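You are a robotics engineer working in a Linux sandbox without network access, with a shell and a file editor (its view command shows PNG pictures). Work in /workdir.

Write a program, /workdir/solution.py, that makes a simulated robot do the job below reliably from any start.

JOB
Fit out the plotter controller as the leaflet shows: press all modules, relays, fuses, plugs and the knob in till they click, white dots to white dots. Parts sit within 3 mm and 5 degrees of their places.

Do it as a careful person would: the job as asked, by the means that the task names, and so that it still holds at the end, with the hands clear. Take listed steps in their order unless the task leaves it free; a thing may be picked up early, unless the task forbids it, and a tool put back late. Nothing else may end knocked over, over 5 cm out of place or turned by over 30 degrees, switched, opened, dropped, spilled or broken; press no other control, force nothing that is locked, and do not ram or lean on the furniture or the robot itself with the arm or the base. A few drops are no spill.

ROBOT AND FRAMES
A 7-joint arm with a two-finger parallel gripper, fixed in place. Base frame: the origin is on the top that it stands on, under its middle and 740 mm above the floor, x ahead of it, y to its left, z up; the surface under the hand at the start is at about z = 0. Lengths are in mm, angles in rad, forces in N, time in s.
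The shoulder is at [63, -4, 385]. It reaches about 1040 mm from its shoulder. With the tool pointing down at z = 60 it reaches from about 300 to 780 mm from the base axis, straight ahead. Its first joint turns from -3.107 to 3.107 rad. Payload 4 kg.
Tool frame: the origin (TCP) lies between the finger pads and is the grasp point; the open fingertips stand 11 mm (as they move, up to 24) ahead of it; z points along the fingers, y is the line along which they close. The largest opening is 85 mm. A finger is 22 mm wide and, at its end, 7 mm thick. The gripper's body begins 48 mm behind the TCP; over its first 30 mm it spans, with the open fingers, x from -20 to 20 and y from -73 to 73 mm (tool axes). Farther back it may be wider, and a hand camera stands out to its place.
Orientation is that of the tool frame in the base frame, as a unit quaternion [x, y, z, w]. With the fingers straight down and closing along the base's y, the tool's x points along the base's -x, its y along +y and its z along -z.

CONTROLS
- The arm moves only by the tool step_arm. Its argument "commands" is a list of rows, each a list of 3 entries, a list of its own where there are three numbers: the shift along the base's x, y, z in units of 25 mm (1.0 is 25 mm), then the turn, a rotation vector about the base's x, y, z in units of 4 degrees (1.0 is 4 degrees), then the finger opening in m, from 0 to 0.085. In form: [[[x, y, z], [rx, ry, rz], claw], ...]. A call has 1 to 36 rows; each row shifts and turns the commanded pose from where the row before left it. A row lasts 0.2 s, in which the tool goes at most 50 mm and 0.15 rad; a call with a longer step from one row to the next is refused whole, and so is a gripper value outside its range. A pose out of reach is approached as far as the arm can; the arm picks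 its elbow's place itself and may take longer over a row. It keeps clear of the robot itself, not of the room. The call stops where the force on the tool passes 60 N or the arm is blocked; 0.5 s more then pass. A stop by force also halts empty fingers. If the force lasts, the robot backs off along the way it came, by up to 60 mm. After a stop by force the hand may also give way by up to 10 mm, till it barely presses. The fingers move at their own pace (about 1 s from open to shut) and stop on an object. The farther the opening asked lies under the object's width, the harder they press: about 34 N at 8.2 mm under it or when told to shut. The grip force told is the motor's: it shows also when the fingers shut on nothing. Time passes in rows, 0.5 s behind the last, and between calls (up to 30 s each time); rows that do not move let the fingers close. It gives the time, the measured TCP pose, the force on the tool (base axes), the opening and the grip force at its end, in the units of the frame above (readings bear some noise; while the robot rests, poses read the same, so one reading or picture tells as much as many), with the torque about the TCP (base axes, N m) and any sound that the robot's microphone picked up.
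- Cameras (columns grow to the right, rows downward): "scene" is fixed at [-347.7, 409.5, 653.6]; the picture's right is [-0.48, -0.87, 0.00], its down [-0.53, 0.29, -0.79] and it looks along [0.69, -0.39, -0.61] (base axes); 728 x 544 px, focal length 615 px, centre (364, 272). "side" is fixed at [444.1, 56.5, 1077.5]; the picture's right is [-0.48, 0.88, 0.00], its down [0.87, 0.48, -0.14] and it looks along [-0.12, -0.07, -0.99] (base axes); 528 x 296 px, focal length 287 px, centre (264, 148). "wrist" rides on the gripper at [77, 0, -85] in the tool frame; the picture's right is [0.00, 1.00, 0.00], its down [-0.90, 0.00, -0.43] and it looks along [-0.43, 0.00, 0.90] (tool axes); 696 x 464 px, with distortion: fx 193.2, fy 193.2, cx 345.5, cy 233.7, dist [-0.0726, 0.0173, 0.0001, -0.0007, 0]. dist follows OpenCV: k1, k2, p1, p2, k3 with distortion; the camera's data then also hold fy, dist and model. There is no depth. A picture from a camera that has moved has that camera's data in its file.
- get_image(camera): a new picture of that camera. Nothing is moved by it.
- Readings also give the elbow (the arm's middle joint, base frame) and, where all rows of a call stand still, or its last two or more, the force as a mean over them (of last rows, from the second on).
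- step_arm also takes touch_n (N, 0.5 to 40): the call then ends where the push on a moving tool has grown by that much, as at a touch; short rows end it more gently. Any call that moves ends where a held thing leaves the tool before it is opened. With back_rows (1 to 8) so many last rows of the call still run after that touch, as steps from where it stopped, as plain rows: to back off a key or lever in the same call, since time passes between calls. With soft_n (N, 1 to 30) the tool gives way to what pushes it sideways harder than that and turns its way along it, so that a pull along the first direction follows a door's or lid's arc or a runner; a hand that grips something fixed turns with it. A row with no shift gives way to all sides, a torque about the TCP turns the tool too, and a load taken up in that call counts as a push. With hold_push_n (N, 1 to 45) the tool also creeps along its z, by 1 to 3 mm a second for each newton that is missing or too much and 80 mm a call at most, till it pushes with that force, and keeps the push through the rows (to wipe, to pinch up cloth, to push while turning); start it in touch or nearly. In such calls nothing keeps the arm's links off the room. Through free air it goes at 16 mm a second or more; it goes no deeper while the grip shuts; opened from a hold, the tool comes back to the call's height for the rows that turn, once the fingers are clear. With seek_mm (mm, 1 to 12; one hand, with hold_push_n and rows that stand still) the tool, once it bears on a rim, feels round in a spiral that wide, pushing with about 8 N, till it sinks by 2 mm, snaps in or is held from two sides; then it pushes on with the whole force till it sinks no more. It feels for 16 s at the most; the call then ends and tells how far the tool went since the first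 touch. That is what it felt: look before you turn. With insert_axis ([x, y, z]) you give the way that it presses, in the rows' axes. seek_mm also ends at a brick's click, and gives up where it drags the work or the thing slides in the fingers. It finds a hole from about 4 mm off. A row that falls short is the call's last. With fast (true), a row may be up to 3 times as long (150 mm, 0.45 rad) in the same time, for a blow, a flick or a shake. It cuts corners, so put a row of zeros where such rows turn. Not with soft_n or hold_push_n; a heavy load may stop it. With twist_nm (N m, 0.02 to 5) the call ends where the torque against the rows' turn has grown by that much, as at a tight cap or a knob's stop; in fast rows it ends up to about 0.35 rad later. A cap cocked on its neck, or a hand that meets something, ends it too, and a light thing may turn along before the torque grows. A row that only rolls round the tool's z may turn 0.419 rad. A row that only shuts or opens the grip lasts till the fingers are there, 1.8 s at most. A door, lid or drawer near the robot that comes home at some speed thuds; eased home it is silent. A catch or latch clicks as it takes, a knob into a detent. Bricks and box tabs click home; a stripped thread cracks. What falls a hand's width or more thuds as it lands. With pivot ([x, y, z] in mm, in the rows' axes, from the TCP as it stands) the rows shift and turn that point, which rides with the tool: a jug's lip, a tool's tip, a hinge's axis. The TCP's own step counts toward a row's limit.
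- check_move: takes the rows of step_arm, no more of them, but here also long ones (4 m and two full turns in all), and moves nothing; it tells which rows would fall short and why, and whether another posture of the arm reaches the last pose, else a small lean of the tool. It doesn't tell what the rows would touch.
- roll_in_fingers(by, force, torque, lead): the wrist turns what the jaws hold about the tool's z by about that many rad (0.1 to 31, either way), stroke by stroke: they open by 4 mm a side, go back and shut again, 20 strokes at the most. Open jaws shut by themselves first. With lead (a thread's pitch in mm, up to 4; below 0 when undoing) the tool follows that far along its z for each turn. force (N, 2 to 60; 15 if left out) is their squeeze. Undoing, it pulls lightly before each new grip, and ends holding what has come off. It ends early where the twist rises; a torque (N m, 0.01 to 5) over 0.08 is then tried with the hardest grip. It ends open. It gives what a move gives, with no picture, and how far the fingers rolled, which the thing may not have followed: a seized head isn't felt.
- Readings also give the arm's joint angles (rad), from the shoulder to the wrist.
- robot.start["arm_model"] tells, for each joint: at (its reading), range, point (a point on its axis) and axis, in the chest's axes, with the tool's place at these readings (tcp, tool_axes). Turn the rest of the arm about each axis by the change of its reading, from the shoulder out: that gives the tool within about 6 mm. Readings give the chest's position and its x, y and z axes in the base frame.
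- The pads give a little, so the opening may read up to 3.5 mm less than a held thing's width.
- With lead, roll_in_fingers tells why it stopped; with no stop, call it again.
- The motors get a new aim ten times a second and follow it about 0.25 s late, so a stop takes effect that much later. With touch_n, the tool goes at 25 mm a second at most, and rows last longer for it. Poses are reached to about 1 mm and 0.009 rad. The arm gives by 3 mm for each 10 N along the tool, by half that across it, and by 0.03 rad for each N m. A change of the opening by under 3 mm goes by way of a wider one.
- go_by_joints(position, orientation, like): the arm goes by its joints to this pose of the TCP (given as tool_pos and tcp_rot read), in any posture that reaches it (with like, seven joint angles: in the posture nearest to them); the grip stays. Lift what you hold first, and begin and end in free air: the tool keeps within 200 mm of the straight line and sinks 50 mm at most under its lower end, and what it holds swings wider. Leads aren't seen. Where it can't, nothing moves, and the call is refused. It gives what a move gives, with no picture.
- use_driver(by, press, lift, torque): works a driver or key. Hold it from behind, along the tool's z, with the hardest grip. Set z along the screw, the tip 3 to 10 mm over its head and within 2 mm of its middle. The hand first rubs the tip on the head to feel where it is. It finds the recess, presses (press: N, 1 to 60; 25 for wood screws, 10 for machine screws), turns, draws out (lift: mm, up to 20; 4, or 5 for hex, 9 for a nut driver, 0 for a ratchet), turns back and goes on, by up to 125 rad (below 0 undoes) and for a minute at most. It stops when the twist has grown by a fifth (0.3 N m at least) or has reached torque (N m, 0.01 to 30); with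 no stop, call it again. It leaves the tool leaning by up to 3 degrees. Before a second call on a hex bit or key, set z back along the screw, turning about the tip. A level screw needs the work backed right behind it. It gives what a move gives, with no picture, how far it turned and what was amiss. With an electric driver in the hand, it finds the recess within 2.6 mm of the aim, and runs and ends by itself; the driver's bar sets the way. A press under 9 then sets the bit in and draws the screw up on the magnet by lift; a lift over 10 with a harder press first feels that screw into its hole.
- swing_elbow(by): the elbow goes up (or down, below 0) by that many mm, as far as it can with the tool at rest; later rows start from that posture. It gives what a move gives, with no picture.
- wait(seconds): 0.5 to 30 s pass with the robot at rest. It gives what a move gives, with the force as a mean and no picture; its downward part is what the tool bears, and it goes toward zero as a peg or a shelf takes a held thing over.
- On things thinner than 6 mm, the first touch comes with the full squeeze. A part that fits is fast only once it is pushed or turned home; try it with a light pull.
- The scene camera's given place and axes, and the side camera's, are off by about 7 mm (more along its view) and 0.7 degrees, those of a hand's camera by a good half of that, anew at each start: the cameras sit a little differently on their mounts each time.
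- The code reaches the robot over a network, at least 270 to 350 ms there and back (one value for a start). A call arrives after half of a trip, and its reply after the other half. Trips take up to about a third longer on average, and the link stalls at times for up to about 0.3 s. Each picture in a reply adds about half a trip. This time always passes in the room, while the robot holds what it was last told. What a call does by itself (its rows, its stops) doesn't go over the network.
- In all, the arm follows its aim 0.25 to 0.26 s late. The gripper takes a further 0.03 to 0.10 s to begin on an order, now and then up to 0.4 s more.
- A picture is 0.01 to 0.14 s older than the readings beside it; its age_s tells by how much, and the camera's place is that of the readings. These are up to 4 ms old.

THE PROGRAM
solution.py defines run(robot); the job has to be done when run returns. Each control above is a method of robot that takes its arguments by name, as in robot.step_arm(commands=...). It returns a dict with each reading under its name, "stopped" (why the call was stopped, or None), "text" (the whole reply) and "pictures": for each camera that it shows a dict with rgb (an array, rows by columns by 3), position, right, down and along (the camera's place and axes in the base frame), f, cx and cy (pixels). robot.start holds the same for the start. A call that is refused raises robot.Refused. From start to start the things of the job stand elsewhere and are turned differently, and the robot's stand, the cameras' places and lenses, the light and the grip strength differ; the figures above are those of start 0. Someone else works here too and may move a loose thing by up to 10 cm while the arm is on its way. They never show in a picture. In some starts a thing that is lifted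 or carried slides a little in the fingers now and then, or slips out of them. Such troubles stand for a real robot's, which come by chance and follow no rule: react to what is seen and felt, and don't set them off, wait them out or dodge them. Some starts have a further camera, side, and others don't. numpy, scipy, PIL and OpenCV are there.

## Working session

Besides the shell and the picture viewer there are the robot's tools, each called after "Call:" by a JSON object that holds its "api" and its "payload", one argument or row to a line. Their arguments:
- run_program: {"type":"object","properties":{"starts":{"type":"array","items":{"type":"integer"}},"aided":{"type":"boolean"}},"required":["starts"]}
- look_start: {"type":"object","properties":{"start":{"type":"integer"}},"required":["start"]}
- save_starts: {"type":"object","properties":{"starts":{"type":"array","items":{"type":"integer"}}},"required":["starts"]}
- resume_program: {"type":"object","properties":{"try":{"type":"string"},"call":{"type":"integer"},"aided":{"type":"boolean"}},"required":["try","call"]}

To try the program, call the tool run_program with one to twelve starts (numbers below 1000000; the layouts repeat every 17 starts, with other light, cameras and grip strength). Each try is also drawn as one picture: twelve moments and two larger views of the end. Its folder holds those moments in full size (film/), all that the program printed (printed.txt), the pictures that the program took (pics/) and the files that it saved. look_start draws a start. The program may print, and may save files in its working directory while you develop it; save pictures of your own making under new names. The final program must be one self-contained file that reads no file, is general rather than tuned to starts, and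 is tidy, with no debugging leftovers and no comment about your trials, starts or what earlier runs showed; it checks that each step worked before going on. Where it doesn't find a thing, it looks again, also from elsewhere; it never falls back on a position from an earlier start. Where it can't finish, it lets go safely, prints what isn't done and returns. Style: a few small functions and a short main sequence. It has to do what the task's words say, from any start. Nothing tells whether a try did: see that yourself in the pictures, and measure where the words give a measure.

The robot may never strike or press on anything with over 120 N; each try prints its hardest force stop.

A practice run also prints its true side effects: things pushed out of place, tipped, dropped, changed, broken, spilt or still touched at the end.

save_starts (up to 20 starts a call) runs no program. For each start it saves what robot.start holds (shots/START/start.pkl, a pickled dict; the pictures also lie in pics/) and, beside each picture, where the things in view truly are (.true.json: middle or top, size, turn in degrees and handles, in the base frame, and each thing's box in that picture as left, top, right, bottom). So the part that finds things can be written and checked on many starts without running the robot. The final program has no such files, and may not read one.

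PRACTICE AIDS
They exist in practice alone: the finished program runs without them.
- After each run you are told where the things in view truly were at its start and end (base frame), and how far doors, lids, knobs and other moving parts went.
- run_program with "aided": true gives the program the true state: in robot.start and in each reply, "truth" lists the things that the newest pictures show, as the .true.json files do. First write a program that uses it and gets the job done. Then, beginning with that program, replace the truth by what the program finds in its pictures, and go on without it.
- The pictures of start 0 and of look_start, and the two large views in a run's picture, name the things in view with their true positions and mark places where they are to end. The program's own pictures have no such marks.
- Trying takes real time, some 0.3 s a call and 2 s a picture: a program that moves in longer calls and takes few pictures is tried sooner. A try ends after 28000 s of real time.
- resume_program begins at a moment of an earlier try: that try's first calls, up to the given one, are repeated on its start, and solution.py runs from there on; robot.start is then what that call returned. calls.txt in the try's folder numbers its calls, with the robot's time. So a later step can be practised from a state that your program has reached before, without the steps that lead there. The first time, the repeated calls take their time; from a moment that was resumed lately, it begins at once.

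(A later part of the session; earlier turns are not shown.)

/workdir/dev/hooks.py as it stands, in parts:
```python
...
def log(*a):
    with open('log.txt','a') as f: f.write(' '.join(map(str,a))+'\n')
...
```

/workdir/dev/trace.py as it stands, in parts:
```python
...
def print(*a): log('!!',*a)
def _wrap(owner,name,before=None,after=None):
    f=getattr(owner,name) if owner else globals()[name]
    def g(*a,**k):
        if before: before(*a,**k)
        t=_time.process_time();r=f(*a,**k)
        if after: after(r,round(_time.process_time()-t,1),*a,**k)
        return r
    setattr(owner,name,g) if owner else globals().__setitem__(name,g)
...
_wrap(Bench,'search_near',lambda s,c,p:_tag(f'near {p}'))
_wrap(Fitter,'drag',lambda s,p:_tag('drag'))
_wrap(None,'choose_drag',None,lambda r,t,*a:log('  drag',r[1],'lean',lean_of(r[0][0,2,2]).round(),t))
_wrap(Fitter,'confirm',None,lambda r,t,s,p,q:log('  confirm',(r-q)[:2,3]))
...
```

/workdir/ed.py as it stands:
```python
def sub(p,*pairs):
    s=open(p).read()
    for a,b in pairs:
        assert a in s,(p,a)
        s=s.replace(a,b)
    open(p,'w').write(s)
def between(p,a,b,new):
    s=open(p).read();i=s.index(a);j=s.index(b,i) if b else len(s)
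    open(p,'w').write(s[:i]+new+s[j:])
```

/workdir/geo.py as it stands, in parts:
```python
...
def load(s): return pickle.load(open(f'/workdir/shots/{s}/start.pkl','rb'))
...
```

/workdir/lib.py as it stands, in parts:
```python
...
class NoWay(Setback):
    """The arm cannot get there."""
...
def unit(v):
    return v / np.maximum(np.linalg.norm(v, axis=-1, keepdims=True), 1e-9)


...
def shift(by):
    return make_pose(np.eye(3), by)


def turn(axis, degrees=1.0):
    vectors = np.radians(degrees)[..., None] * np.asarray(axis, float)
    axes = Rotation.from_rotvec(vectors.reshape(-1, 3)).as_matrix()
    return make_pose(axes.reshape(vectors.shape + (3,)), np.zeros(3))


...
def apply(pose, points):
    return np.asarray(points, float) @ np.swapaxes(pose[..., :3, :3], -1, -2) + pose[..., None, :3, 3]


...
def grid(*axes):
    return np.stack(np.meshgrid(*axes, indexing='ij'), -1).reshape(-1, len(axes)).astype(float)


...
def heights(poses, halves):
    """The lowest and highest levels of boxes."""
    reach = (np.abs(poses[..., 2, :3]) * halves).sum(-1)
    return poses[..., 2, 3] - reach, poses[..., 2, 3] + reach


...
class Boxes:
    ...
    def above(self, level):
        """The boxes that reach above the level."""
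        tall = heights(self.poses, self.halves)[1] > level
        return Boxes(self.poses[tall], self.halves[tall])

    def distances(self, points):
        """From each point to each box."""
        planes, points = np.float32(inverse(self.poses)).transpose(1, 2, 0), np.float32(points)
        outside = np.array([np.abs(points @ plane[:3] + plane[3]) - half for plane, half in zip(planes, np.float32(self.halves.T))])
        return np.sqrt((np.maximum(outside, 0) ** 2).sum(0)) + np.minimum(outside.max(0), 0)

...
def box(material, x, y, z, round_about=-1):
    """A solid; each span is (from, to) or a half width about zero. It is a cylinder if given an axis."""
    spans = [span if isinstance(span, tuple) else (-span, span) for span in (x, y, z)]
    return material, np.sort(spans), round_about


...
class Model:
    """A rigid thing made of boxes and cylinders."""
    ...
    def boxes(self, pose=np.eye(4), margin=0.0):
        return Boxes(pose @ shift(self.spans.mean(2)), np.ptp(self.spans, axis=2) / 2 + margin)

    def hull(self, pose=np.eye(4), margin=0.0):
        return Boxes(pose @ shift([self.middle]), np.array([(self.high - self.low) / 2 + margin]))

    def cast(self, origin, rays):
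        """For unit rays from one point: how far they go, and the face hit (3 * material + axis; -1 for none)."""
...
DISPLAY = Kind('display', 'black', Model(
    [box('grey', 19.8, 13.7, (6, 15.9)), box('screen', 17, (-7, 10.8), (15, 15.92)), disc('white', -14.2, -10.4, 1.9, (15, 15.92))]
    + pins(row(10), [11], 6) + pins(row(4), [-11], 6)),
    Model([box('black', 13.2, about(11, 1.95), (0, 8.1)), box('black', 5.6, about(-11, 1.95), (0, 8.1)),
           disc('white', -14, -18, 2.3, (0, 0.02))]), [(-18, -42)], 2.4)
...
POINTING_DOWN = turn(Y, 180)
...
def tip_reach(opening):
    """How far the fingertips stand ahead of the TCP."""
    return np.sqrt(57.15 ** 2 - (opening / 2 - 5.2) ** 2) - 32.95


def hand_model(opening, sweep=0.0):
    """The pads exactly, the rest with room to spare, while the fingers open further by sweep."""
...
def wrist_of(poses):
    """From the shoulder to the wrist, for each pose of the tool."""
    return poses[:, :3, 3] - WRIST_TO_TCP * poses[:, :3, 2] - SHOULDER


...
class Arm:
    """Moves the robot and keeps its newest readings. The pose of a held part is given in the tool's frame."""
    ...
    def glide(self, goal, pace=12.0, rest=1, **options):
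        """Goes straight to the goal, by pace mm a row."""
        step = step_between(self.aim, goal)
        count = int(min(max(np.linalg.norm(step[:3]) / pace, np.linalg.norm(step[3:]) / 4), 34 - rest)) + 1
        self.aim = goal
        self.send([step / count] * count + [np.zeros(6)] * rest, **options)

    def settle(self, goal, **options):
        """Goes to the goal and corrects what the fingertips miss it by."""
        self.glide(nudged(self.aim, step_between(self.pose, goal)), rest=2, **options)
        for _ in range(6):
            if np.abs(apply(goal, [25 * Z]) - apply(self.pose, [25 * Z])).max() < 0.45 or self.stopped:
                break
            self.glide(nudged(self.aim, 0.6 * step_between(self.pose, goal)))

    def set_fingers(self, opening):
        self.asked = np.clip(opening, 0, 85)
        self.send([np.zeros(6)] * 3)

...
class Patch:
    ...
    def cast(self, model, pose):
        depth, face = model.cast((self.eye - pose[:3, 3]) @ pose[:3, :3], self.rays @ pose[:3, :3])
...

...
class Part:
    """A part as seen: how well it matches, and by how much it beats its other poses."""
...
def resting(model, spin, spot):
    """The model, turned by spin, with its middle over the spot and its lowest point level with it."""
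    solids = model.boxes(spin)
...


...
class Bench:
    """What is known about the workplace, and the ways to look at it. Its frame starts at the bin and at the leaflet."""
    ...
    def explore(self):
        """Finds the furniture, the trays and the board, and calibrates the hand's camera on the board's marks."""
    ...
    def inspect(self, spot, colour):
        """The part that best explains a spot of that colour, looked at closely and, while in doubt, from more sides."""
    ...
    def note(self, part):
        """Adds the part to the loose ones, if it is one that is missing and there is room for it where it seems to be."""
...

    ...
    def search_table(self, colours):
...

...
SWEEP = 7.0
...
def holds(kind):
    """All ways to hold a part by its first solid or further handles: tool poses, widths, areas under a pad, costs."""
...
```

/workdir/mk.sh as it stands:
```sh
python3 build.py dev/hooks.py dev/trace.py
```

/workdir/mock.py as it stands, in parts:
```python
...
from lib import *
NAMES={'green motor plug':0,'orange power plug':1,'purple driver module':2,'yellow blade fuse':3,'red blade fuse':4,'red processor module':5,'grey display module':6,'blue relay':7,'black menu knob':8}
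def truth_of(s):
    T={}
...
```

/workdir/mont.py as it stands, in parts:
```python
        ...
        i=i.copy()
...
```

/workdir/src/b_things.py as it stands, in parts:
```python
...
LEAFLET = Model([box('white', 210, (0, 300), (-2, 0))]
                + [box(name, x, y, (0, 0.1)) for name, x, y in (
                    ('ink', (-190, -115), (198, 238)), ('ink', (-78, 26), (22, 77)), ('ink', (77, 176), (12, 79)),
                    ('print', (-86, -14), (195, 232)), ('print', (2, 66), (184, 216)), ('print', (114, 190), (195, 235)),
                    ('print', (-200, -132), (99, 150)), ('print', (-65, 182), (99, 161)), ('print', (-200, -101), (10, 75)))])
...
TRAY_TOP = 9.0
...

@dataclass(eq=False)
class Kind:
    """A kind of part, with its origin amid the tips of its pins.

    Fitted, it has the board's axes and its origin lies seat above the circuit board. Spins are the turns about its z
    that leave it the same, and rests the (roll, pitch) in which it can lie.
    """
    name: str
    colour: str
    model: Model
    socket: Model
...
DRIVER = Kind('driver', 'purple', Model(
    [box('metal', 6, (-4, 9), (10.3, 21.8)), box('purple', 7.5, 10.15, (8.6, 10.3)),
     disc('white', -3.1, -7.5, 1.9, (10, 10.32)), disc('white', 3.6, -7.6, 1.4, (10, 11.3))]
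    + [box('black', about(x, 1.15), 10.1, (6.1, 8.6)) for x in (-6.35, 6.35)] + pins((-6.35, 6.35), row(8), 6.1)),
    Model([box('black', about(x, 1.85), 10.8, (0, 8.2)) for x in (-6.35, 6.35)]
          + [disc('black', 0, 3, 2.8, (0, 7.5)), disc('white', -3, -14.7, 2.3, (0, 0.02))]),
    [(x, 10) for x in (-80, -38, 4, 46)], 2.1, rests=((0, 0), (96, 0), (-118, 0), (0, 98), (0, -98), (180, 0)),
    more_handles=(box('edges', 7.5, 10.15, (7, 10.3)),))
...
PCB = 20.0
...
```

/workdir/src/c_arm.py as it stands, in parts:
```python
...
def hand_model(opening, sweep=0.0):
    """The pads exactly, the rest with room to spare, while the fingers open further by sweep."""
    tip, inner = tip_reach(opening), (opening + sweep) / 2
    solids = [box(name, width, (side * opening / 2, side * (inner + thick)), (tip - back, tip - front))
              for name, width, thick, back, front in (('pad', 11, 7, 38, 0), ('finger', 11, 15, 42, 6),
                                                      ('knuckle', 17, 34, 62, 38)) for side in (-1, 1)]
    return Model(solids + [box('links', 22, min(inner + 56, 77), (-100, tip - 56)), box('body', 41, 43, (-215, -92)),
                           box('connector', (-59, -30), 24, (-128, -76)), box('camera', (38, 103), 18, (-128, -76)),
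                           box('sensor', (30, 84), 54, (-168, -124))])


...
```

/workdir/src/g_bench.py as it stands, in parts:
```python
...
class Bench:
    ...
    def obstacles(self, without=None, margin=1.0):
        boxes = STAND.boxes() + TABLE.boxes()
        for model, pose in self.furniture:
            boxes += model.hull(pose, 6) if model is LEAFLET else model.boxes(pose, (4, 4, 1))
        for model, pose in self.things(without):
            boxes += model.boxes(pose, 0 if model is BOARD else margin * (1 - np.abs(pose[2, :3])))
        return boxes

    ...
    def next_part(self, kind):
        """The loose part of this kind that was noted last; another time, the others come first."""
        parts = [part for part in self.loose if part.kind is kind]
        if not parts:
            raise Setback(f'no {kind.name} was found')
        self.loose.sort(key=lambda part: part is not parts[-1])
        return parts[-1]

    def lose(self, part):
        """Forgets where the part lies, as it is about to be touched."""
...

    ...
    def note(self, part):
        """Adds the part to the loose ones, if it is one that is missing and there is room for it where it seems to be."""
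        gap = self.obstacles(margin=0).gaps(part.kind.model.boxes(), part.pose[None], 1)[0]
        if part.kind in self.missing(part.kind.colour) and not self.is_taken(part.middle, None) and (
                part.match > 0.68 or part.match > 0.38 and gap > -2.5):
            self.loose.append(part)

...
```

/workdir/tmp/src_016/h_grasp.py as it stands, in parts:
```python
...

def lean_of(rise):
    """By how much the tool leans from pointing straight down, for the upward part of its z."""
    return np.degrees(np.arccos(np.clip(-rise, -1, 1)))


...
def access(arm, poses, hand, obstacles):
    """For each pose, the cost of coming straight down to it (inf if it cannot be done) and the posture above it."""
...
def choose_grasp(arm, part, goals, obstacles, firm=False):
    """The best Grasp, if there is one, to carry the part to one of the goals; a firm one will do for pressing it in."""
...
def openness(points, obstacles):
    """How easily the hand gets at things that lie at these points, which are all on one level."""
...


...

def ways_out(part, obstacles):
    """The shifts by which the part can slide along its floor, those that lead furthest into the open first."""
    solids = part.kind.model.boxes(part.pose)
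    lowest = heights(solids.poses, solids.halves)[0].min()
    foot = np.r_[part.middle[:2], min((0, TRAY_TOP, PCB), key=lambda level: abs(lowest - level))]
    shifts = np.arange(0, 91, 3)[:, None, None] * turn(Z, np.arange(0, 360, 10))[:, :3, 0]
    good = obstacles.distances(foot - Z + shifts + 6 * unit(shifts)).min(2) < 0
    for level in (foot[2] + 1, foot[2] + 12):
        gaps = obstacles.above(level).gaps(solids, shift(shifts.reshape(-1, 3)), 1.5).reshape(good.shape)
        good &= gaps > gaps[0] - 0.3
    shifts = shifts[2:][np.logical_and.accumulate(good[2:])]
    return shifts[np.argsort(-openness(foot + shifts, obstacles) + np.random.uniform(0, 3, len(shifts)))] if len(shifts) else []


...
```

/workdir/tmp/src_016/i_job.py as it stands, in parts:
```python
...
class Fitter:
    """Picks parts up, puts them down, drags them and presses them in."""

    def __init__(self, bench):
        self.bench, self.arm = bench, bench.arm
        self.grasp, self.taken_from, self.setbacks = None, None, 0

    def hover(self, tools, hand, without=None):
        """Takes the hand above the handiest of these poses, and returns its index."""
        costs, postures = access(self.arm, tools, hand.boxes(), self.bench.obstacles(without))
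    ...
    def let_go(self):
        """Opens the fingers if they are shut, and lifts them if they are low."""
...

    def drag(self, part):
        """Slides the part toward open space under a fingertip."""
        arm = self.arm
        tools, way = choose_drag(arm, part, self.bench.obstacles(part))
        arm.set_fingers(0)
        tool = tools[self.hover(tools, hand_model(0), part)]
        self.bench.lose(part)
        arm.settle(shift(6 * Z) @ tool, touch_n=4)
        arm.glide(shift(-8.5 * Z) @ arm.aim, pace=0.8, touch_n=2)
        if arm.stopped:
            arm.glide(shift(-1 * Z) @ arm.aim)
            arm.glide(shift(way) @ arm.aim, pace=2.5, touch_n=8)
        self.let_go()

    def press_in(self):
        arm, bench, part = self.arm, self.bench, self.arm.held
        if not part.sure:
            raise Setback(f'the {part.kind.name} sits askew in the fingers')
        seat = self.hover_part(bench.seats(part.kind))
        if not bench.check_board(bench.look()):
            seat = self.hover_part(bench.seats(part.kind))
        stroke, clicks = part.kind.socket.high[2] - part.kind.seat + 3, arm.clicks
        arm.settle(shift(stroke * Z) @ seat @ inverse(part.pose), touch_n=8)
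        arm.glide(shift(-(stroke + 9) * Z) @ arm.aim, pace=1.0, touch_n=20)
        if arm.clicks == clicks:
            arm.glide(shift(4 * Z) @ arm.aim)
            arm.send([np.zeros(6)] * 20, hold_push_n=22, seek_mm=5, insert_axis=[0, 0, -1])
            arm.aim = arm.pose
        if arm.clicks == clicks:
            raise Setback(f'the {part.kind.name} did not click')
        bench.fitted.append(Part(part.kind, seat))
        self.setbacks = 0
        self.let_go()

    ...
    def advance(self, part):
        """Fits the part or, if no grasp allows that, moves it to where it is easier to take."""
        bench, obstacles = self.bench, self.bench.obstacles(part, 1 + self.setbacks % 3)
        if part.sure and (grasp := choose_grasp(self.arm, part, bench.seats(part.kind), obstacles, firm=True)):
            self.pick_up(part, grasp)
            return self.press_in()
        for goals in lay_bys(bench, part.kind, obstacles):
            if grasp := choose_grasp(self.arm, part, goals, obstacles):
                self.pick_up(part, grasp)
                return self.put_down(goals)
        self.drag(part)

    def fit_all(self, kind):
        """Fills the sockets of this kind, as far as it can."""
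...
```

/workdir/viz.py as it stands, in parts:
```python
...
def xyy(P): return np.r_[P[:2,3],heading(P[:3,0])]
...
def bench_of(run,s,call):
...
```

View /workdir/tmp/a.png

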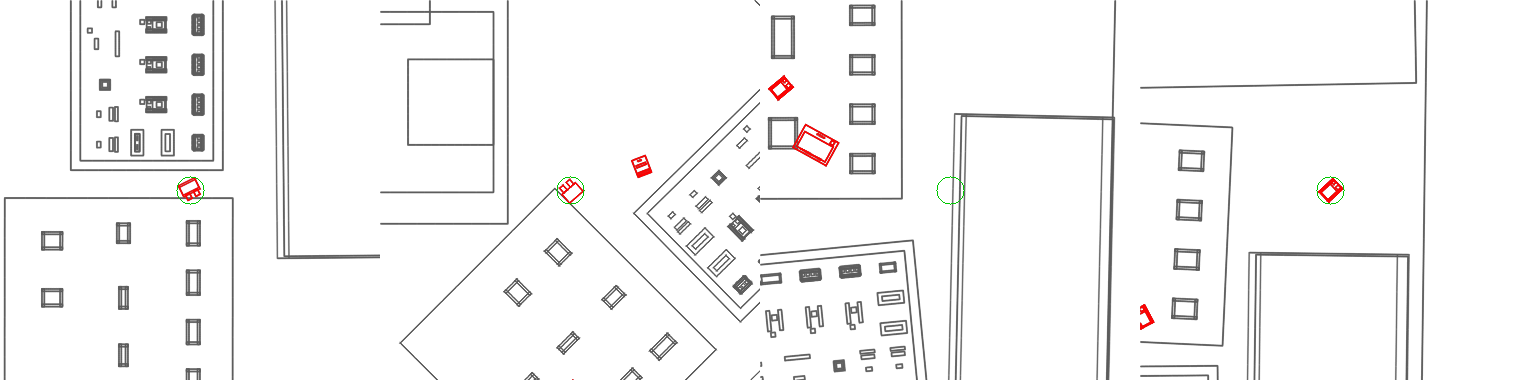

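```bash
cd /workdir && grep -h -e seek_mm -e INJECT -e '>> press' runs/016_start1/log.txt runs/016_start7/log.txt | grep -B2 seek_mm | sed -e 's/.*insert_axis.: \[0, 0, -1\]} -> //' -e 's/stops so far[^N]*N//' | grep -v '^--' | cut -c1-190 | paste - - - | sed 's/>> press //;s/INJECT//' | cut -c1-230 | head -24; grep -n -B6 -A10 'slipped' runs/016_start15/log.txt | cut -c1-200; grep -B1 SLID runs/016_start15/log.txt | cut -c1-150 | head -12; grep -c SLID runs/016_start*/log.txt
```

```text
 [-1.19 -3.86  0.  ]	motor plug	[345.2, -388.9, 57.6] F [-0.33, 0.92, 8.63] w 12.6 29.0 the tool went since the first touch: [-3.1, -2.5, -6.9] heard: snap stopped in row 20: it sank and bears again, or is held from two si
 [ 1.62 -3.94  0.  ]	motor plug	[388.7, -389.1, 57.5] F [-0.38, 0.65, 8.05] w 12.7 29.1 the tool went since the first touch: [-3.2, -1.3, -6.8] heard: snap stopped in row 20: it sank and bears again, or is held from two si
 [ 0.01 -2.34  0.  ]	motor plug	[424.5, -388.9, 57.9] F [-0.66, 0.27, 7.91] w 12.7 29.2 the tool went since the first touch: [-2.8, 2.1, -6.8] heard: snap stopped in row 20: it sank and bears again, or is held from two sid
 [ 1.84 -0.9   0.  ]	power plug	[264.4, -389.3, 57.3] F [-1.22, 0.85, 8.31] w 12.4 29.1 the tool went since the first touch: [-1.3, -0.4, -5.8] heard: snap stopped in row 20: it sank and bears again, or is held from two si
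 [ 4.16 -0.37  0.  ]	driver	[433.2, -352.1, 57.3] F [-0.61, 0.44, 7.93] w 11.9 28.9 the tool went since the first touch: [0.0, -0.5, -0.2]
 [ 1.42 -2.77  0.  ]	driver	[300.2, -349.9, 57.7] F [0.15, 0.71, 7.78] w 12.8 29.0 the tool went since the first touch: [-1.0, 0.7, -0.5]
 [-1.27  1.83  0.  ]	driver	[305.8, -353.2, 58.9] F [0.22, 0.7, 8.61] w 11.9 29.2 the tool went since the first touch: [0.7, -1.1, -5.8] stopped in row 20: it sank and bears again, or is held from two sides; the comman
 [-0.72  4.1   0.  ]	processor	[433.3, -282.2, 53.1] F [-0.51, 0.91, 8.44] w 18.1 28.3 the tool went since the first touch: [9.4, 5.7, -0.8]
 [-0.67  2.78  0.  ]	display	[364.5, -305.4, 53.7] F [-0.42, -0.52, 7.56] w 28.0 28.7 the tool went since the first touch: [-3.6, -9.8, 0.0]
 [2.09 2.31 0.  ]	relay	[259.7, -283.9, 56.8] F [0.1, 0.8, 7.75] w 15.3 29.0 the tool went since the first touch: [-2.0, 3.6, -0.1]
 [-2.34  1.89  0.  ]	relay	[285.2, -301.0, 55.7] F [0.06, 0.01, 7.58] w 19.0 28.4 the tool went since the first touch: [-8.2, -5.8, -0.1]
 [-2.28 -2.96  0.  ]	knob	[325.3, -291.3, 58.3] F [-0.92, 0.5, 8.02] w 18.0 29.4 the tool went since the first touch: [0.4, 3.2, -10.1] heard: snap stopped in row 20: it sank and bears again, or is held from two side
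 [-1.09  2.    0.  ]	motor plug	[421.7, 155.9, 52.7] F [-1.48, -0.05, 8.02] w 12.4 30.2 the tool went since the first touch: [-1.0, 3.9, -6.7] heard: snap stopped in row 20: it sank and bears again, or is held from two sid
 [-0.81 -4.02  0.  ]	motor plug	[426.7, 234.2, 57.0] F [-1.02, -0.45, 8.74] w 12.4 29.6 the tool went since the first touch: [-3.2, 2.3, -6.9] heard: snap stopped in row 20: it sank and bears again, or is held from two sid
 [-1.63  2.32  0.  ]	motor plug	[428.4, 260.8, 58.5] F [-0.05, -1.03, 7.99] w 12.6 30.5 the tool went since the first touch: [-0.3, 2.2, -7.0] heard: snap stopped in row 20: it sank and bears again, or is held from two sid
 [-1.87 -1.75  0.  ]	driver	[384.0, 276.0, 57.1] F [-0.2, 0.09, 8.39] w 12.0 30.1 the tool went since the first touch: [-3.4, -0.3, -1.3]
 [-3.97 -0.99  0.  ]	driver	[380.3, 153.2, 57.7] F [-0.27, 0.15, 8.5] w 11.9 30.7 the tool went since the first touch: [4.3, 0.7, -5.7] heard: snap stopped in row 20: it sank and bears again, or is held from two sides;
 [-1.61  4.15  0.  ]	driver	[380.1, 233.8, 60.7] F [0.24, -0.43, 8.35] w 11.9 29.7 the tool went since the first touch: [-8.5, -0.3, -2.0]
 [ 0.81 -4.21  0.  ]	driver	[372.4, 197.1, 65.6] F [0.59, -0.74, 7.74] w 11.9 29.4 the tool went since the first touch: [1.1, 1.0, 0.0]
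 [ 3.28 -2.23  0.  ]	processor	[325.0, 285.2, 52.3] F [-1.44, 0.07, 8.17] w 18.2 30.1 the tool went since the first touch: [-5.8, 3.5, -2.5]
 [ 0.32 -2.36  0.  ]	display	[343.2, 214.9, 52.9] F [1.54, -0.78, 7.61] w 28.0 29.5 the tool went since the first touch: [11.5, -3.6, -0.1]
 [ 1.76 -0.98  0.  ]	relay	[315.7, 155.1, 54.7] F [-1.13, -0.09, 7.77] w 15.3 30.2 the tool went since the first touch: [-5.0, 7.7, -0.1]
 [-1.8  -3.55  0.  ]	relay	[331.5, 118.0, 54.8] F [-0.04, 0.03, 7.73] w 18.8 29.8 the tool went since the first touch: [7.2, 2.0, -0.1]
 [ 1.22 -2.73  0.  ]	knob	[324.8, 178.2, 59.4] F [-1.91, -0.32, 7.35] w 17.9 29.5 the tool went since the first touch: [-1.4, -0.1, -9.0] heard: snap stopped in row 12: it sank and bears again, or is held from two si
690->> press processor
691-    #510 go_b t1262/1163 dq 0.01 q [0.24 0.74 0.03 1.87 0.35 0.46 0.61]  -> [534.7, 54.7, 119.6] F [0.1, -0.7, -0.5] w 17.8 27.7
692-    #511 go_b t1267/1170 dq 0.01 q [-0.17  0.67  0.01  2.42  1.12 -0.24 -0.17]  -> [389.3, 6.8, 100.4] F [0.1, 0.0, 0.2] w 17.8 27.6
693-    #512 shot 100 press processor
694-  marks 5 [0.3  0.14 0.06]
695-    #513 step t1270/1177 d [ -0.3   -0.33 -35.17] g0.0 {'touch_n': 8} -> [389.8, 6.5, 65.0] F [0.16, -0.78, 2.65] w 0.1 17.7
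696:!! the processor slipped out of the fingers
697-    #514 step t1272/1180 d [ 0.  0. 45.] g0.0  -> [389.3, 8.4, 73.6] F [0.3, -0.4, -0.4] w 0.1 21.7 stopped in row 3: the held thing left the tool; the commanded pose is now the measured one
698-    #515 step t1274/1181 d [0. 0. 0.] g85.0  -> [388.6, 8.2, 73.0] F [0.23, -0.09, 0.07] w 85.1 0.1
699->> near [389.8   6.5  65. ]
700-    #516 go_b t1278/1184 dq 0.03 q [-0.06  0.61 -0.01  2.14  0.03  0.39  0.72]  -> [421.5, -19.8, 130.3] F [-0.7, 0.4, -0.8] w 85.1 0.0
701-    #517 shot 101 near [389.8   6.5  65. ]
702-    #518 go_b t1281/1186 dq 0.01 q [ 0.14  0.55  0.01  2.32 -0.    0.26  0.57]  -> [361.8, 39.4, 130.7] F [0.0, 0.5, 0.2] w 85.1 0.1
703-    #519 shot 102 near [389.8   6.5  65. ]
704-    #520 go_b t1284/1189 dq 0.01 q [-0.04  0.53 -0.    2.25  0.38  0.66  0.39]  -> [302.6, -76.7, 161.8] F [0.1, -0.8, -0.4] w 85.1 0.1
705-    #521 shot 103 near [389.8   6.5  65. ]
706->> boardsearch
    #227 go_b t620/736 dq 0.04 q [ 0.07  0.9  -0.05  2.25  1.42 -1.01  0.02]  -> [395.8, 304.6, 180.1] F [0.7, 0.1, 0.0] w 20.3 27.8
      SLID [-1.9  0.1 -0.3] 1
--
    #229 step t625/739 d [  0.51  -0.42 -37.15] g0.0 {'touch_n': 6} -> [383.9, 317.1, 32.0] F [-0.03, -0.17, -0.05] w 20.3 27.5
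      SLID [-1.5  0.2  0.1] 2
    #230 step t626/740 d [-0.42  0.05  0.39] g0.0  -> [384.1, 317.3, 33.2] F [-0.4, 0.5, 0.0] w 20.3 27.9
      SLID [-1.7  0.   0. ] 2
    #231 step t628/740 d [-0.54 -0.07 -0.33] g0.0  -> [382.8, 317.6, 33.0] F [0.1, 0.1, 0.1] w 20.3 28.0
      SLID [-1.2  0.3  0.5] 2
    #232 step t629/741 d [ 0.24 -0.25 -0.21] g0.0  -> [382.4, 316.6, 32.4] F [-0.4, -0.3, -0.4] w 20.3 27.8
      SLID [-1.8  0.4  0.7] 1
    #233 step t630/742 d [0.48 0.35 0.15] g0.0  -> [383.4, 317.2, 32.7] F [0.0, 0.0, -0.6] w 20.3 28.0
runs/016_start0/log.txt:0
runs/016_start1/log.txt:170
runs/016_start11/log.txt:5
runs/016_start13/log.txt:10
runs/016_start15/log.txt:9
runs/016_start2/log.txt:2
runs/016_start4/log.txt:0
runs/016_start5/log.txt:6
runs/016_start7/log.txt:179
```

```bash
cd /workdir && cat runs/01[46]_start*/log.txt | grep '^  rec . driver' | grep 'TRUE purple' | awk '$NF>20 && $NF<170' | sed 's/purple driver module//' | cut -c1-150 | awk '{k=int($5/3)" "$NF} c[k]++<3' | head -40
```

```text
  rec 3 driver [ 426.4 -325.9   30. ] yaw 96.9 up [ 0.    0.99 -0.1 ] m 0.42 lead 0.2 6.1 TRUE  [426.0, -326.0, 30.0] -84.0 96
  rec 3 driver [ 424.3 -325.4   30.2] yaw 68.5 up [ 0.96  0.18 -0.2 ] m 0.25 lead 3.0 6.6 TRUE  [426.0, -326.0, 30.0] -84.0 96
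  rec 4 driver [ 426.5 -325.7   30.3] yaw -83.4 up [-0.01 -0.99 -0.1 ] m 0.54 lead 3.2 8.9 TRUE  [426.0, -326.0, 30.0] -84.0 96
  rec 5 driver [ 426.5 -325.9   30.4] yaw -83.7 up [ 0.   -0.99 -0.1 ] m 0.47 lead 1.1 10.0 TRUE  [426.0, -326.0, 30.0] -84.0 96
  rec 5 driver [ 437.6 -322.9   45.9] yaw -77.4 up [-0.  0. -1.] m 0.24 lead 0.8 8.9 TRUE  [426.0, -326.0, 30.0] -84.0 96
  rec 3 driver [460.1 652.7   7.5] yaw -154.1 up [-0.99  0.   -0.14] m 0.80 lead 13.6 6.0 TRUE  [460.0, 652.0, 8.0] -155.0 98
  rec 3 driver [527.5 744.5  13.1] yaw 127.5 up [-0.   -0.88 -0.47] m 0.45 lead 3.1 2.6 TRUE  [526.0, 743.0, 10.0] 125.0 96
  rec 4 driver [527.6 744.6  13.1] yaw 126.2 up [-0.   -0.88 -0.47] m 0.41 lead 2.0 4.1 TRUE  [526.0, 743.0, 10.0] 125.0 96
  rec 5 driver [527.2 744.   10. ] yaw -56.2 up [-0.    0.99 -0.1 ] m 0.45 lead 0.7 4.6 TRUE  [526.0, 743.0, 10.0] 125.0 96
  rec 3 driver [529.9 747.2  13.1] yaw 125.7 up [ 0.   -0.88 -0.47] m 0.43 lead 3.4 3.2 TRUE  [529.0, 745.0, 10.0] 125.0 96
  rec 3 driver [530.6 747.3  10. ] yaw -55.6 up [ 0.    0.99 -0.1 ] m 0.63 lead 6.0 3.1 TRUE  [530.0, 747.0, 10.0] 125.0 96
  rec 3 driver [530.5 747.   10. ] yaw -55.2 up [ 0.    0.99 -0.1 ] m 0.66 lead 5.1 3.5 TRUE  [530.0, 747.0, 10.0] 125.0 96
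```

```bash
cd /workdir && python3 - <<'E'
import mock,collections
d=collections.defaultdict(list)
for s in range(17):
    for t in mock.truth_of(s):
        if t['name'] in mock.NAMES and t['tilt']>2: d[t['name']].append((t['tilt'],s))
for k,v in d.items(): print(k,[f'{a}:{b}' for a,b in sorted(v) if a!=90 ])
E
n=$(grep -n '426.4 -325.9' runs/016_start1/log.txt | head -1 | cut -d: -f1); sed -n "$((n-62)),$((n-30))p" runs/016_start1/log.txt | grep -v SLID | sed 's/stops so far[^N]*N//' | cut -c1-190
```

```text
green motor plug []
orange power plug []
red blade fuse ['101:0', '115:2', '117:16']
yellow blade fuse ['98:13']
grey display module ['23:0', '24:2']
blue relay []
red processor module ['16:7']
purple driver module ['98:8', '98:9', '98:12', '180:11']sed: invalid option -- '6'
Usage: sed [OPTION]... {script-only-if-no-other-script} [input-file]...

  -n, --quiet, --silent
                 suppress automatic printing of pattern space
      --debug
                 annotate program execution
  -e script, --expression=script
                 add the script to the commands to be executed
  -f script-file, --file=script-file
                 add the contents of script-file to the commands to be executed
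  --follow-symlinks
                 follow symlinks when processing in place
  -i[SUFFIX], --in-place[=SUFFIX]
                 edit files in place (makes backup if SUFFIX supplied)
  -l N, --line-length=N
                 specify the desired line-wrap length for the 'l' command
  --posix
                 disable all GNU extensions.
  -E, -r, --regexp-extended
                 use extended regular expressions in the script
                 (for portability use POSIX -E).
  -s, --separate
                 consider files as separate rather than as a single,
                 continuous long stream.
      --sandbox
                 operate in sandbox mode (disable e/r/w commands).
  -u, --unbuffered
                 load minimal amounts of data from the input files and flush
                 the output buffers more often
  -z, --null-data
                 separate lines by NUL characters
      --help     display this help and exit
      --version  output version information and exit

If no -e, --expression, -f, or --file option is given, then the first
non-option argument is taken as the sed script to interpret.  All
remaining arguments are names of input files; if no input files are
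specified, then the standard input is read.

GNU sed home page: <https://www.gnu.org/software/sed/>.
General help using GNU software: <https://www.gnu.org/gethelp/>.
```

```bash
cd /workdir && grep -l '426.4 -325.9' runs/01[46]_start*/log.txt; f=$(grep -l '426.4 -325.9' runs/01[46]_start*/log.txt|head -1); n=$(grep -n '426.4 -325.9' $f | head -1 | cut -d: -f1); head -$n $f | grep -n -e '^!!' -e '^==' | tail -4 | cut -c1-150
```

```text
runs/014_start3/log.txt
357:== power plug [360.6 -90.1  11. ] yaw 27.0 up [ 0. -0.  1.] m 0.81 lead 13.8
380:== driver [ 773.3 -158.7   19.9] yaw -32.9 up [ 0. -0.  1.] m 0.74 lead 13.1
407:== driver [ 327.4 -403.6   10.9] yaw -75.3 up [-0.  0.  1.] m 0.71 lead 12.9
430:!! the place is out of reach
```

```bash
cd /workdir && export OMP_NUM_THREADS=1 OPENBLAS_NUM_THREADS=1; cat > e.py <<'E'
from ed import *
sub('src/b_things.py',("(96, 0), (-118, 0)","(-96, 0), (118, 0)"))
between('src/h_grasp.py','def ways_out(',None,'''def foot_and_top(part):
    """The point of the floor under the part, and the point on top of its body."""
    model, up = part.kind.model, part.pose[2, :3]
    solids, middle = model.boxes(part.pose), model.spans[0].mean(1)
    lowest = heights(solids.poses, solids.halves)[0].min()
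    return (np.r_[part.middle[:2], min((0, TRAY_TOP, PCB), key=lambda level: abs(lowest - level))],
            apply(part.pose, [middle + (50 - model.cast(middle + 50 * up, -up[None])[0][0]) * up])[0])


def ways_out(part, foot, obstacles):
    """Shifts by which the part can slide along its floor, those that lead furthest into the open first."""
    shifts = np.arange(0, 151, 3)[:, None, None] * turn(Z, np.arange(0, 360, 5))[:, :3, 0]
    good = obstacles.distances(foot - Z + shifts + 6 * unit(shifts)).min(2) < 0
    for level in (foot[2] + 1, foot[2] + 12):
        gaps = obstacles.above(level).gaps(part.kind.model.boxes(part.pose), shift(shifts.reshape(-1, 3)), 1.5)
        good &= gaps.reshape(good.shape) > gaps[0] - 0.3
    shifts = shifts[2:][np.logical_and.accumulate(good[2:])]
    if len(shifts):
        shifts = shifts[np.argsort(-openness(foot + shifts, obstacles) + np.random.uniform(0, 3, len(shifts)))]
    return shifts[np.sort(np.unique(shifts // 20, return_index=True, axis=0)[1])]


def nudges(arm, part, obstacles):
    """The Nudges that the arm can make. Mostly, a flat part is first tried from above and a tall one from behind."""
    model, hand, (foot, top) = part.kind.model, hand_model(0).boxes(), foot_and_top(part)
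    yaw, pitch, roll = grid(range(0, 360, 10), range(-60, 61, 10), range(-60, 61, 10)).T
    spins = turn(Z, yaw) @ turn(Y, pitch) @ turn(X, roll) @ POINTING_DOWN
    flat = (top[2] - foot[2] < 11) != (np.random.random() < 0.2)
    for on_top in (flat, not flat):
        tools = shift((top if on_top else foot) + 2 * Z) @ spins @ shift(np.sign(spins[:, 2, :3].round(3)) * (11, 7, tip_reach(0)))
        costs, _ = access(arm, tools, hand, obstacles)
        tools = tools[np.argsort(costs)[:min(100, np.isfinite(costs).sum())]]
        for way in ways_out(part, foot, obstacles):
            run_up = (not on_top) * unit(way)
            starts, stroke = shift(-(model.radius + 10) * run_up) @ tools, way + 8 * run_up
            for moved in shift(np.linspace(0, stroke, 2 + int(np.linalg.norm(stroke) / 20))):
                starts = starts[np.isfinite(access(arm, moved @ starts, hand, obstacles + model.boxes(moved @ part.pose))[0])]
            if len(starts):
                yield Nudge(starts, stroke, on_top, Part(part.kind, shift(way) @ part.pose))


def choose_nudge(arm, part, obstacles):
    """A Nudge after which the part can be grasped, or else the one that leads furthest into the open."""
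    first = None
    for nudge in nudges(arm, part, obstacles):
        first = first or nudge
        if choose_grasp(arm, nudge.outcome, [nudge.outcome.pose], obstacles):
            return nudge
    if not first:
        raise NoWay(f'no way to get at the {part.kind.name}')
    return first
''')
sub('src/h_grasp.py',('''def lean_of(''','''@dataclass
class Nudge:
    """Poses of the shut hand with its tip over the part or behind it, the shift that slides the part, and where to."""
    starts: np.ndarray
    stroke: np.ndarray
    on_top: bool
    outcome: Part


def lean_of('''))
between('src/i_job.py','    def drag(','    def press_in(','''    def slide(self, part):
        """Slides the part toward open space with a fingertip."""
        arm, nudge = self.arm, choose_nudge(self.arm, part, self.bench.obstacles(part))
        arm.set_fingers(0)
        start = nudge.starts[self.hover(nudge.starts, hand_model(0), part)]
        self.bench.lose(part)
        arm.settle(shift(4 * nudge.on_top * Z) @ start, touch_n=4)
        if nudge.on_top:
            arm.glide(shift(-10 * Z) @ arm.aim, pace=0.8, touch_n=2)
        if bool(arm.stopped) == nudge.on_top:
            arm.glide(shift(-1.0 * nudge.on_top * Z) @ arm.aim)
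            arm.glide(shift(nudge.stroke) @ arm.aim, pace=2.5, touch_n=8)
        self.bench.last_seen = (part.middle + nudge.outcome.middle) / 2
        self.let_go()

''')
sub('src/i_job.py',("self.drag(part)","self.slide(part)"),("drags them","slides them"))
sub('src/g_bench.py',("model.hull(pose, 6) if model is LEAFLET else model.boxes(pose, (4, 4, 1))","model.hull(pose, 4 * min(margin, 1)) if model is LEAFLET else model.boxes(pose, min(margin, 1) * (4 - 3 * Z))"),
("""part.match > 0.38 and gap > -2.5):
            self.loose.append(part)""","""part.match > 0.38 and gap > -2.5):
            self.loose.insert(0, part)"""),
("The loose part of this kind that was noted last; another time, the others come first.","A loose part of this kind: the one that was just put down, or else the one that has waited longest."))
sub('dev/trace.py',("'drag',lambda","'slide',lambda"),("_wrap(None,'choose_drag',None,lambda r,t,*a:log('  drag',r[1],'lean',lean_of(r[0][0,2,2]).round(),t))","_wrap(None,'choose_nudge',None,lambda r,t,*a:log('  drag',r.on_top,r.stroke,'lean',lean_of(r.starts[0,2,2]).round(),t))"))
E
python3 e.py; sh mk.sh; cat > t1.py <<'E'
from viz import *
def go(b,p):
    for i in range(3):
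        ob=b.obstacles(p);t=time.time()
        g=choose_grasp(b.arm,p,[p.pose],ob)
        if g: print('  grasp',g.width,lean_of((p.pose@g.hold)[2,2]));return
        n=choose_nudge(b.arm,p,ob);print('  nudge',n.on_top,n.stroke,lean_of(n.starts[0,2,2]).round(),round(time.time()-t,1));p.pose=n.outcome.pose
for s,c,q in((2,467,(381,264)),(2,511,(293,268)),(5,481,(186,-93)),(5,531,(259,-156)),(11,300,(476,354)),(13,381,(546,758))):
    b=bench_of(16,s,c+1);print(s)
    if s==11: b.loose.append(Part(DRIVER,resting(DRIVER.model,turn(Z,158)@turn(X,180),np.r_[q,0])))
    go(b,min(b.loose,key=lambda p:np.linalg.norm(p.middle[:2]-q)))
E
python3 t1.py
```

```text
2
  nudge True [63.75 17.08  0.  ] 14.0 21.0
  grasp 18.8 8.085108964962776
2
  nudge True [-128.51   11.24    0.  ] 0.0 8.9
  grasp 18.8 0.0
5
  nudge True [106.07 106.07   0.  ] 28.0 1.6
  grasp 18.8 15.00000000000007
5
  nudge True [ 106.07 -106.07    0.  ] 14.0 1.7
  grasp 18.8 2.2588727439225506e-06
11
  grasp 20.3 1.2074182697257333e-06
13
  nudge True [-93.53 -54.     0.  ] 51.0 1.2
  grasp 12.0 22.500000000000153
```

```bash
cd /workdir && export OMP_NUM_THREADS=1 OPENBLAS_NUM_THREADS=1; cat > t2.py <<'E'
from viz import *
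b=bench_of(16,13,382);p=min(b.loose,key=lambda p:np.linalg.norm(p.middle[:2]-(546,758)));ob=b.obstacles(p)
for n in nudges(b.arm,p,ob):
    if not n.on_top: print(n.stroke.round(),len(n.starts),lean_of(n.starts[0,2,2]).round(),bool(choose_grasp(b.arm,n.outcome,[n.outcome.pose],ob)))
print('map')
for y in range(840,679,-10):
    print(y,''.join('#' if choose_grasp(b.arm,q,[q.pose],ob) else '.' for x in range(460,581,10) for q in [Part(DRIVER,shift((x-546,y-758,0))@p.pose)]))
E
python3 t2.py
```

```text
map
840 ###########..
830 ############.
820 ############.
810 ###########..
800 ########.....
790 ######.......
780 #####........
770 ###..........
760 ###..........
750 ###..........
740 ###..........
730 ###..........
720 ##...........
710 #............
700 #............
690 #............
680 #............
```

```bash
cd /workdir && export OMP_NUM_THREADS=1 OPENBLAS_NUM_THREADS=1; cat > t2.py <<'E'
from viz import *
b=bench_of(16,13,382);p=min(b.loose,key=lambda p:np.linalg.norm(p.middle[:2]-(546,758)));ob=b.obstacles(p)
yaw, pitch, roll = grid(range(0, 360, 10), range(-60, 61, 10), range(-60, 61, 10)).T
spins = turn(Z, yaw) @ turn(Y, pitch) @ turn(X, roll) @ POINTING_DOWN
tips=spins @ shift(np.sign(spins[:, 2, :3].round(3)) * (11, 7, tip_reach(0)))
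for z in (2,12,22):
  for y in range(790,729,-15):
    print(z,y,[int(np.isfinite(access(b.arm,shift((x,y,z))@tips,hand_model(0).boxes(),ob)[0]).sum()) for x in range(516,590,15)])
print(xyy(b.furniture[1][1]), apply(b.furniture[0][1],[(-210,0,0),(-210,300,0)]))
# which parts of the hand block the direct grasp?
P,W,A,C=holds(DRIVER);T=p.pose@P
sp=np.linalg.norm(wrist_of(T),axis=1);r=np.flatnonzero((sp<728)&(lean_of(T[:,2,2])<80))
for w in np.unique(W):
    rr=r[W[r]==w];H=hand_model(w,SWEEP)
    if not len(rr): continue
    G=np.array([ob.gaps(Model([s]).boxes(),T[rr],5) for s in H.solids]);i=G.min(0).argmax()
    print(w,len(rr),lean_of(T[rr[i],2,2]),sp[rr[i]],{s[0]+str(k):round(g,1) for k,(s,g) in enumerate(zip(H.solids,G[:,i].tolist())) if g<5})
E
python3 t2.py; ls runs/016_start13/film
```

```text
2 790 [36, 13, 6, 0, 0]
2 775 [21, 4, 1, 0, 0]
2 760 [12, 4, 0, 0, 0]
2 745 [9, 1, 0, 0, 0]
2 730 [7, 2, 0, 0, 0]
12 790 [84, 40, 14, 2, 0]
12 775 [74, 22, 2, 0, 0]
12 760 [36, 18, 3, 0, 0]
12 745 [34, 9, 3, 0, 0]
12 730 [16, 6, 2, 0, 0]
22 790 [159, 83, 30, 9, 0]
22 775 [137, 69, 17, 0, 0]
22 760 [80, 38, 15, 1, 0]
22 745 [77, 24, 9, 1, 0]
22 730 [37, 15, 6, 3, 0]
[465.94 476.48 -90.74] [[468.65 686.47   0.  ]
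 [618.64 684.53 259.81]]
12.0 716 37.500000000000085 724.5162156438279 {'links6': -26.2, 'body7': -3.3, 'connector8': 2.6}
15.0 2318 37.500000000000085 727.6161765108113 {'pad0': 1.9, 'pad1': 1.9, 'links6': -20.7, 'body7': -8.5, 'connector8': -2.6, 'sensor10': 1.4}
00_0s.png
01_91s.png
02_223s.png
03_355s.png
04_713s.png
05_1095s.png
06_1516s.png
07_1878s.png
08_2574s.png
09_3173s.png
10_4117s.png
11_4497s.png
```

```bash
cd /workdir && export OMP_NUM_THREADS=1 OPENBLAS_NUM_THREADS=1; cat > e.py <<'E'
from ed import *
sub('src/c_arm.py',("""    return Model(solids + [box('links', 22, min(inner + 56, 77), (-100, tip - 56)), box('body', 41, 43, (-215, -92)),
                           box('connector', (-59, -30), 24, (-128, -76)), box('camera', (38, 103), 18, (-128, -76)),
                           box('sensor', (30, 84), 54, (-168, -124))])""","""    solids += [box('links', width, min(inner + out, 77), (-100, tip - front))
               for width, out, front in ((22, 20, 54), (17, 46, 56), (17, 58, 72))]
    return Model(solids + [box('body', 41, 43, (-215, -92)), box('connector', (-59, -30), 24, (-128, -76)),
                           box('camera', (38, 103), 18, (-128, -76)), box('sensor', (30, 84), 54, (-168, -124))])"""))
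E
python3 e.py; sh mk.sh; cat > t2.py <<'E'
from viz import *
for s,c,q in((2,467,(381,264)),(2,511,(293,268)),(5,481,(186,-93)),(13,381,(546,758)),(13,498,(527,744)),(4,436,(829,-441)),(4,580,(125,-396))):
  b=bench_of(16,s,c+1);p=min(b.loose,key=lambda p:np.linalg.norm(p.middle[:2]-q));ob=b.obstacles(p)
  m=apply(p.pose,[p.kind.model.spans[0].mean(1)])[0];o=[]
  for v in grid((-18,0,18),(-18,0,18),(-18,0,18)):
    Q=Part(p.kind,shift(m)@turn(p.pose[:3,:3]@v)@shift(-m)@p.pose);g=choose_grasp(b.arm,Q,[Q.pose],ob)
    if g: o.append(f'{v} w{g.width:.0f} l{lean_of((Q.pose@g.hold)[2,2]):.0f}')
  print(s,p.kind.name,p.middle,len(o),*o[:7],sep=' |')
E
python3 t2.py
```

```text
2 |red fuse |[380.96 264.53   6.09] |3 |[-18. -18.  18.] w19 l12 |[  0. -18.  18.] w19 l8 |[ 18. -18.  18.] w19 l5
2 |red fuse |[293.21 267.81   2.4 ] |0
5 |yellow fuse |[186.02 -93.04   2.4 ] |0
13 |driver |[546.38 758.05  10.9 ] |0
13 |driver |[527.19 743.99  10.03] |0
4 |driver |[ 828.89 -445.23   10.9 ] |7 |[-18.   0.   0.] w12 l57 |[  0. -18.  18.] w12 l45 |[0. 0. 0.] w12 l60 |[  0.  18. -18.] w12 l45 |[ 18. -18.  18.] w12 l49 |[18.  0.  0.] w12 l56 |[ 18.  18. -18.] w12 l56
4 |red fuse |[ 128.96 -396.41    2.4 ] |0
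```

```bash
cd /workdir && export OMP_NUM_THREADS=1 OPENBLAS_NUM_THREADS=1; grep -A12 '^  drag' runs/016_start2/log.txt | grep -e "'touch_n': 8" | sed 's/.*d \[/[/' | cut -c1-140 | head -5; cat > e.py <<'E'
from ed import *
between('src/h_grasp.py','def foot_and_top(','def ways_out(','')
between('src/h_grasp.py','def nudges(','def choose_nudge(','''def nudges(arm, part, obstacles):
    """The Nudges that the arm can make. Mostly, a flat part is first tried from above and a tall one from behind."""
    model, hand, pads = part.kind.model, hand_model(0).boxes(), Model(hand_model(0).solids[:2]).hull()
    solids, lifts = model.boxes(part.pose), shift(np.arange(1.5, 48, 2)[:, None] * Z)
    low, high = heights(solids.poses, solids.halves)
    foot = np.r_[part.middle[:2], min((0, TRAY_TOP, PCB), key=lambda level: abs(low.min() - level))]
    yaw, pitch, roll = grid(range(0, 360, 10), range(-60, 61, 10), range(-60, 61, 10)).T
    spins = turn(Z, yaw) @ turn(Y, pitch) @ turn(X, roll) @ POINTING_DOWN
    tools = shift(foot) @ spins @ shift(np.sign(spins[:, 2, :3].round(3)) * (11, 7, tip_reach(0)))
    costs, _ = access(arm, shift((high.max() - foot[2]) * Z) @ tools, hand, obstacles)
    tools = tools[np.argsort(costs)[:min(80, np.isfinite(costs).sum())]]
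    for back in np.roll([model.radius / 4, model.radius + 10], (high.max() - foot[2] > 11) + (np.random.random() < 0.2)):
        for way in ways_out(part, foot, obstacles):
            starts = lifts[:, None] @ shift(-back * unit(way)) @ tools
            clear = solids.gaps(pads, starts.reshape(-1, 4, 4), 1).reshape(starts.shape[:2]) > 0
            starts, stroke = starts[clear.argmax(0), np.arange(len(tools))], way + back / 4 * unit(way)
            for moved in shift(np.linspace(0, stroke, 2 + int(np.linalg.norm(stroke) / 20))):
                starts = starts[np.isfinite(access(arm, moved @ starts, hand, obstacles)[0])]
            if len(starts):
                yield Nudge(starts, stroke, back < model.radius, Part(part.kind, shift(way) @ part.pose))


''')
between('src/i_job.py',"        start = nudge.starts[","        self.bench.last_seen = (part","""        start = nudge.starts[self.hover(nudge.starts, hand_model(0), part)]
        self.bench.lose(part)
        arm.settle(shift(6 * Z) @ start, pace=3, touch_n=4)
        arm.glide(shift(-13 * Z) @ arm.aim, pace=0.8, touch_n=2)
        arm.glide(shift((-1 if nudge.on_top else 2) * Z) @ arm.aim)
        arm.glide(shift(nudge.stroke) @ arm.aim, pace=2.5, touch_n=8)
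""")
sub('src/h_grasp.py',("with its tip over the part","with its tip on the part"))
E
python3 e.py; sh mk.sh; python3 t1.py
```

```text
[-90.   0.   0.] g0.0 {'touch_n': 8} -> [289.4, 270.0, 29.1] F [0.6, 0.6, -0.2] w 0.0 12.3
[-8.46  3.08  0.  ] g0.0 {'touch_n': 8} -> [287.8, 273.7, 31.1] F [0.4, 0.4, 2.9] w 0.0 16.2
[-6.  0.  0.] g0.0 {'touch_n': 8} -> [278.8, 274.2, 28.9] F [1.2, -0.1, 3.0] w 0.0 12.4
[6. 0. 0.] g0.0 {'touch_n': 8} -> [282.4, 275.0, 35.9] F [-2.9, -0.1, 3.5] w 0.1 12.2
[6. 0. 0.] g0.0 {'touch_n': 8} -> [296.0, 271.7, 29.1] F [-0.5, -0.3, 3.5] w 0.0 17.8
2
  nudge True [64.56 17.3   0.  ] 10.0 5.6
  grasp 18.8 1.4276512284737637
2
  nudge True [-129.35   11.32    0.  ] 0.0 9.4
  grasp 18.8 0.0
5
  nudge True [106.66 106.66   0.  ] 28.0 1.8
  grasp 18.8 15.00000000000007
5
  nudge True [ 106.66 -106.66    0.  ] 10.0 2.0
  grasp 18.8 2.2588727439225506e-06
11
  grasp 20.3 1.2074182697257333e-06
13
  nudge False [-21.84  46.83   0.  ] 61.0 2.2
  grasp 12.0 45.00000000000007
```

```bash
cd /workdir && export OMP_NUM_THREADS=1 OPENBLAS_NUM_THREADS=1; cat > e.py <<'E'
from ed import *
sub('src/h_grasp.py',("yield Nudge(starts, stroke, back < model.radius, Part","yield Nudge(starts, stroke, foot[2], Part"),("    on_top: bool\n","    floor: float\n"),
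("the shift that slides the part, and where to.","and the shift that slides it along its floor."))
sub('src/i_job.py',("""        arm.glide(shift((-1 if nudge.on_top else 2) * Z) @ arm.aim)
""","""        pads = hand_model(0).boxes(start)
        on_top = heights(pads.poses, pads.halves)[0].min() > nudge.floor + 2.5
        arm.glide(shift((-1 if on_top else 2) * Z) @ arm.aim)
"""))
E
python3 e.py; cat > dev/e7.py <<'E'
def _run(robot):
    bench=Bench(Arm(robot));bench.explore();f=Fitter(bench)
    B=bench.board[:2,3]
    cases={(330,465):(DRIVER,(546,758)),(331,209):(DRIVER,(476,354)),(378,94):(DISPLAY,None),(338,398):(DISPLAY,None),(438,-115):(DRIVER,(829,-445))}
    kind,q=cases[min(cases,key=lambda c:np.linalg.norm(B-c))]
    if q is None:
        bench.search_table(['purple','red','black'])
    else:
        bench.search_table([]);bench.note(bench.inspect(np.r_[q,10.],'purple'))
        kind.places=kind.places[:1]
    f.fit_all(kind)
E
python3 - <<'E'
import pickle
for s in (0,2,4,11,13): print(s,pickle.load(open(f'/workdir/tmp/world{s}.pkl','rb'))[0][:2,3])
E
python3 build.py dev/hooks.py dev/trace.py dev/e7.py; cat mt.sh; cat build.py; time sh mt.sh 13 4
```

```text
0 [378.29777756  95.42206827]
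2 [335.0519446  400.24142138]
4 [ 439. -115.]
11 [330. 211.]
13 [348.17847348 457.77573878]
# usage: sh mt.sh START...   (mock test, two at a time)
export OMP_NUM_THREADS=1 OPENBLAS_NUM_THREADS=1; sh mk.sh
echo "$@" | xargs -n1 -P2 sh -c 'timeout 560 python3 mock.py $0 2>&1 | tail -7; echo "start $0 fitted $(grep -c "^++" tmp/mock$0/log.txt)"; grep "^!!" tmp/mock$0/log.txt | uniq -c | head -12'
import glob,sys
def source(extra=()):
    return ''.join(open(f).read() for f in sorted(glob.glob('/workdir/src/*.py'))+list(extra))
if __name__=='__main__':
    open('/workdir/lib.py','w').write(source())
    open('/workdir/solution.py','w').write(source(sys.argv[1:]).rstrip()+'\n')
  File "/workdir/solution.py", line 1571, in g
    if after: after(r,round(_time.process_time()-t,1),*a,**k)
              ~~~~~^^^^^^^^^^^^^^^^^^^^^^^^^^^^^^^^^^^^^^^^^^
  File "/workdir/solution.py", line 1594, in <lambda>
    _wrap(None,'choose_nudge',None,lambda r,t,*a:log('  drag',r.on_top,r.stroke,'lean',lean_of(r.starts[0,2,2]).round(),t))
                                                              ^^^^^^^^
AttributeError: 'Nudge' object has no attribute 'on_top'
start 4 fitted 10
  File "/workdir/solution.py", line 1571, in g
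    if after: after(r,round(_time.process_time()-t,1),*a,**k)
              ~~~~~^^^^^^^^^^^^^^^^^^^^^^^^^^^^^^^^^^^^^^^^^^
  File "/workdir/solution.py", line 1594, in <lambda>
    _wrap(None,'choose_nudge',None,lambda r,t,*a:log('  drag',r.on_top,r.stroke,'lean',lean_of(r.starts[0,2,2]).round(),t))
                                                              ^^^^^^^^
AttributeError: 'Nudge' object has no attribute 'on_top'
start 13 fitted 7
      7 !! no power plug was found
real	4m23.663s
user	6m49.994s
sys	0m10.604s
```

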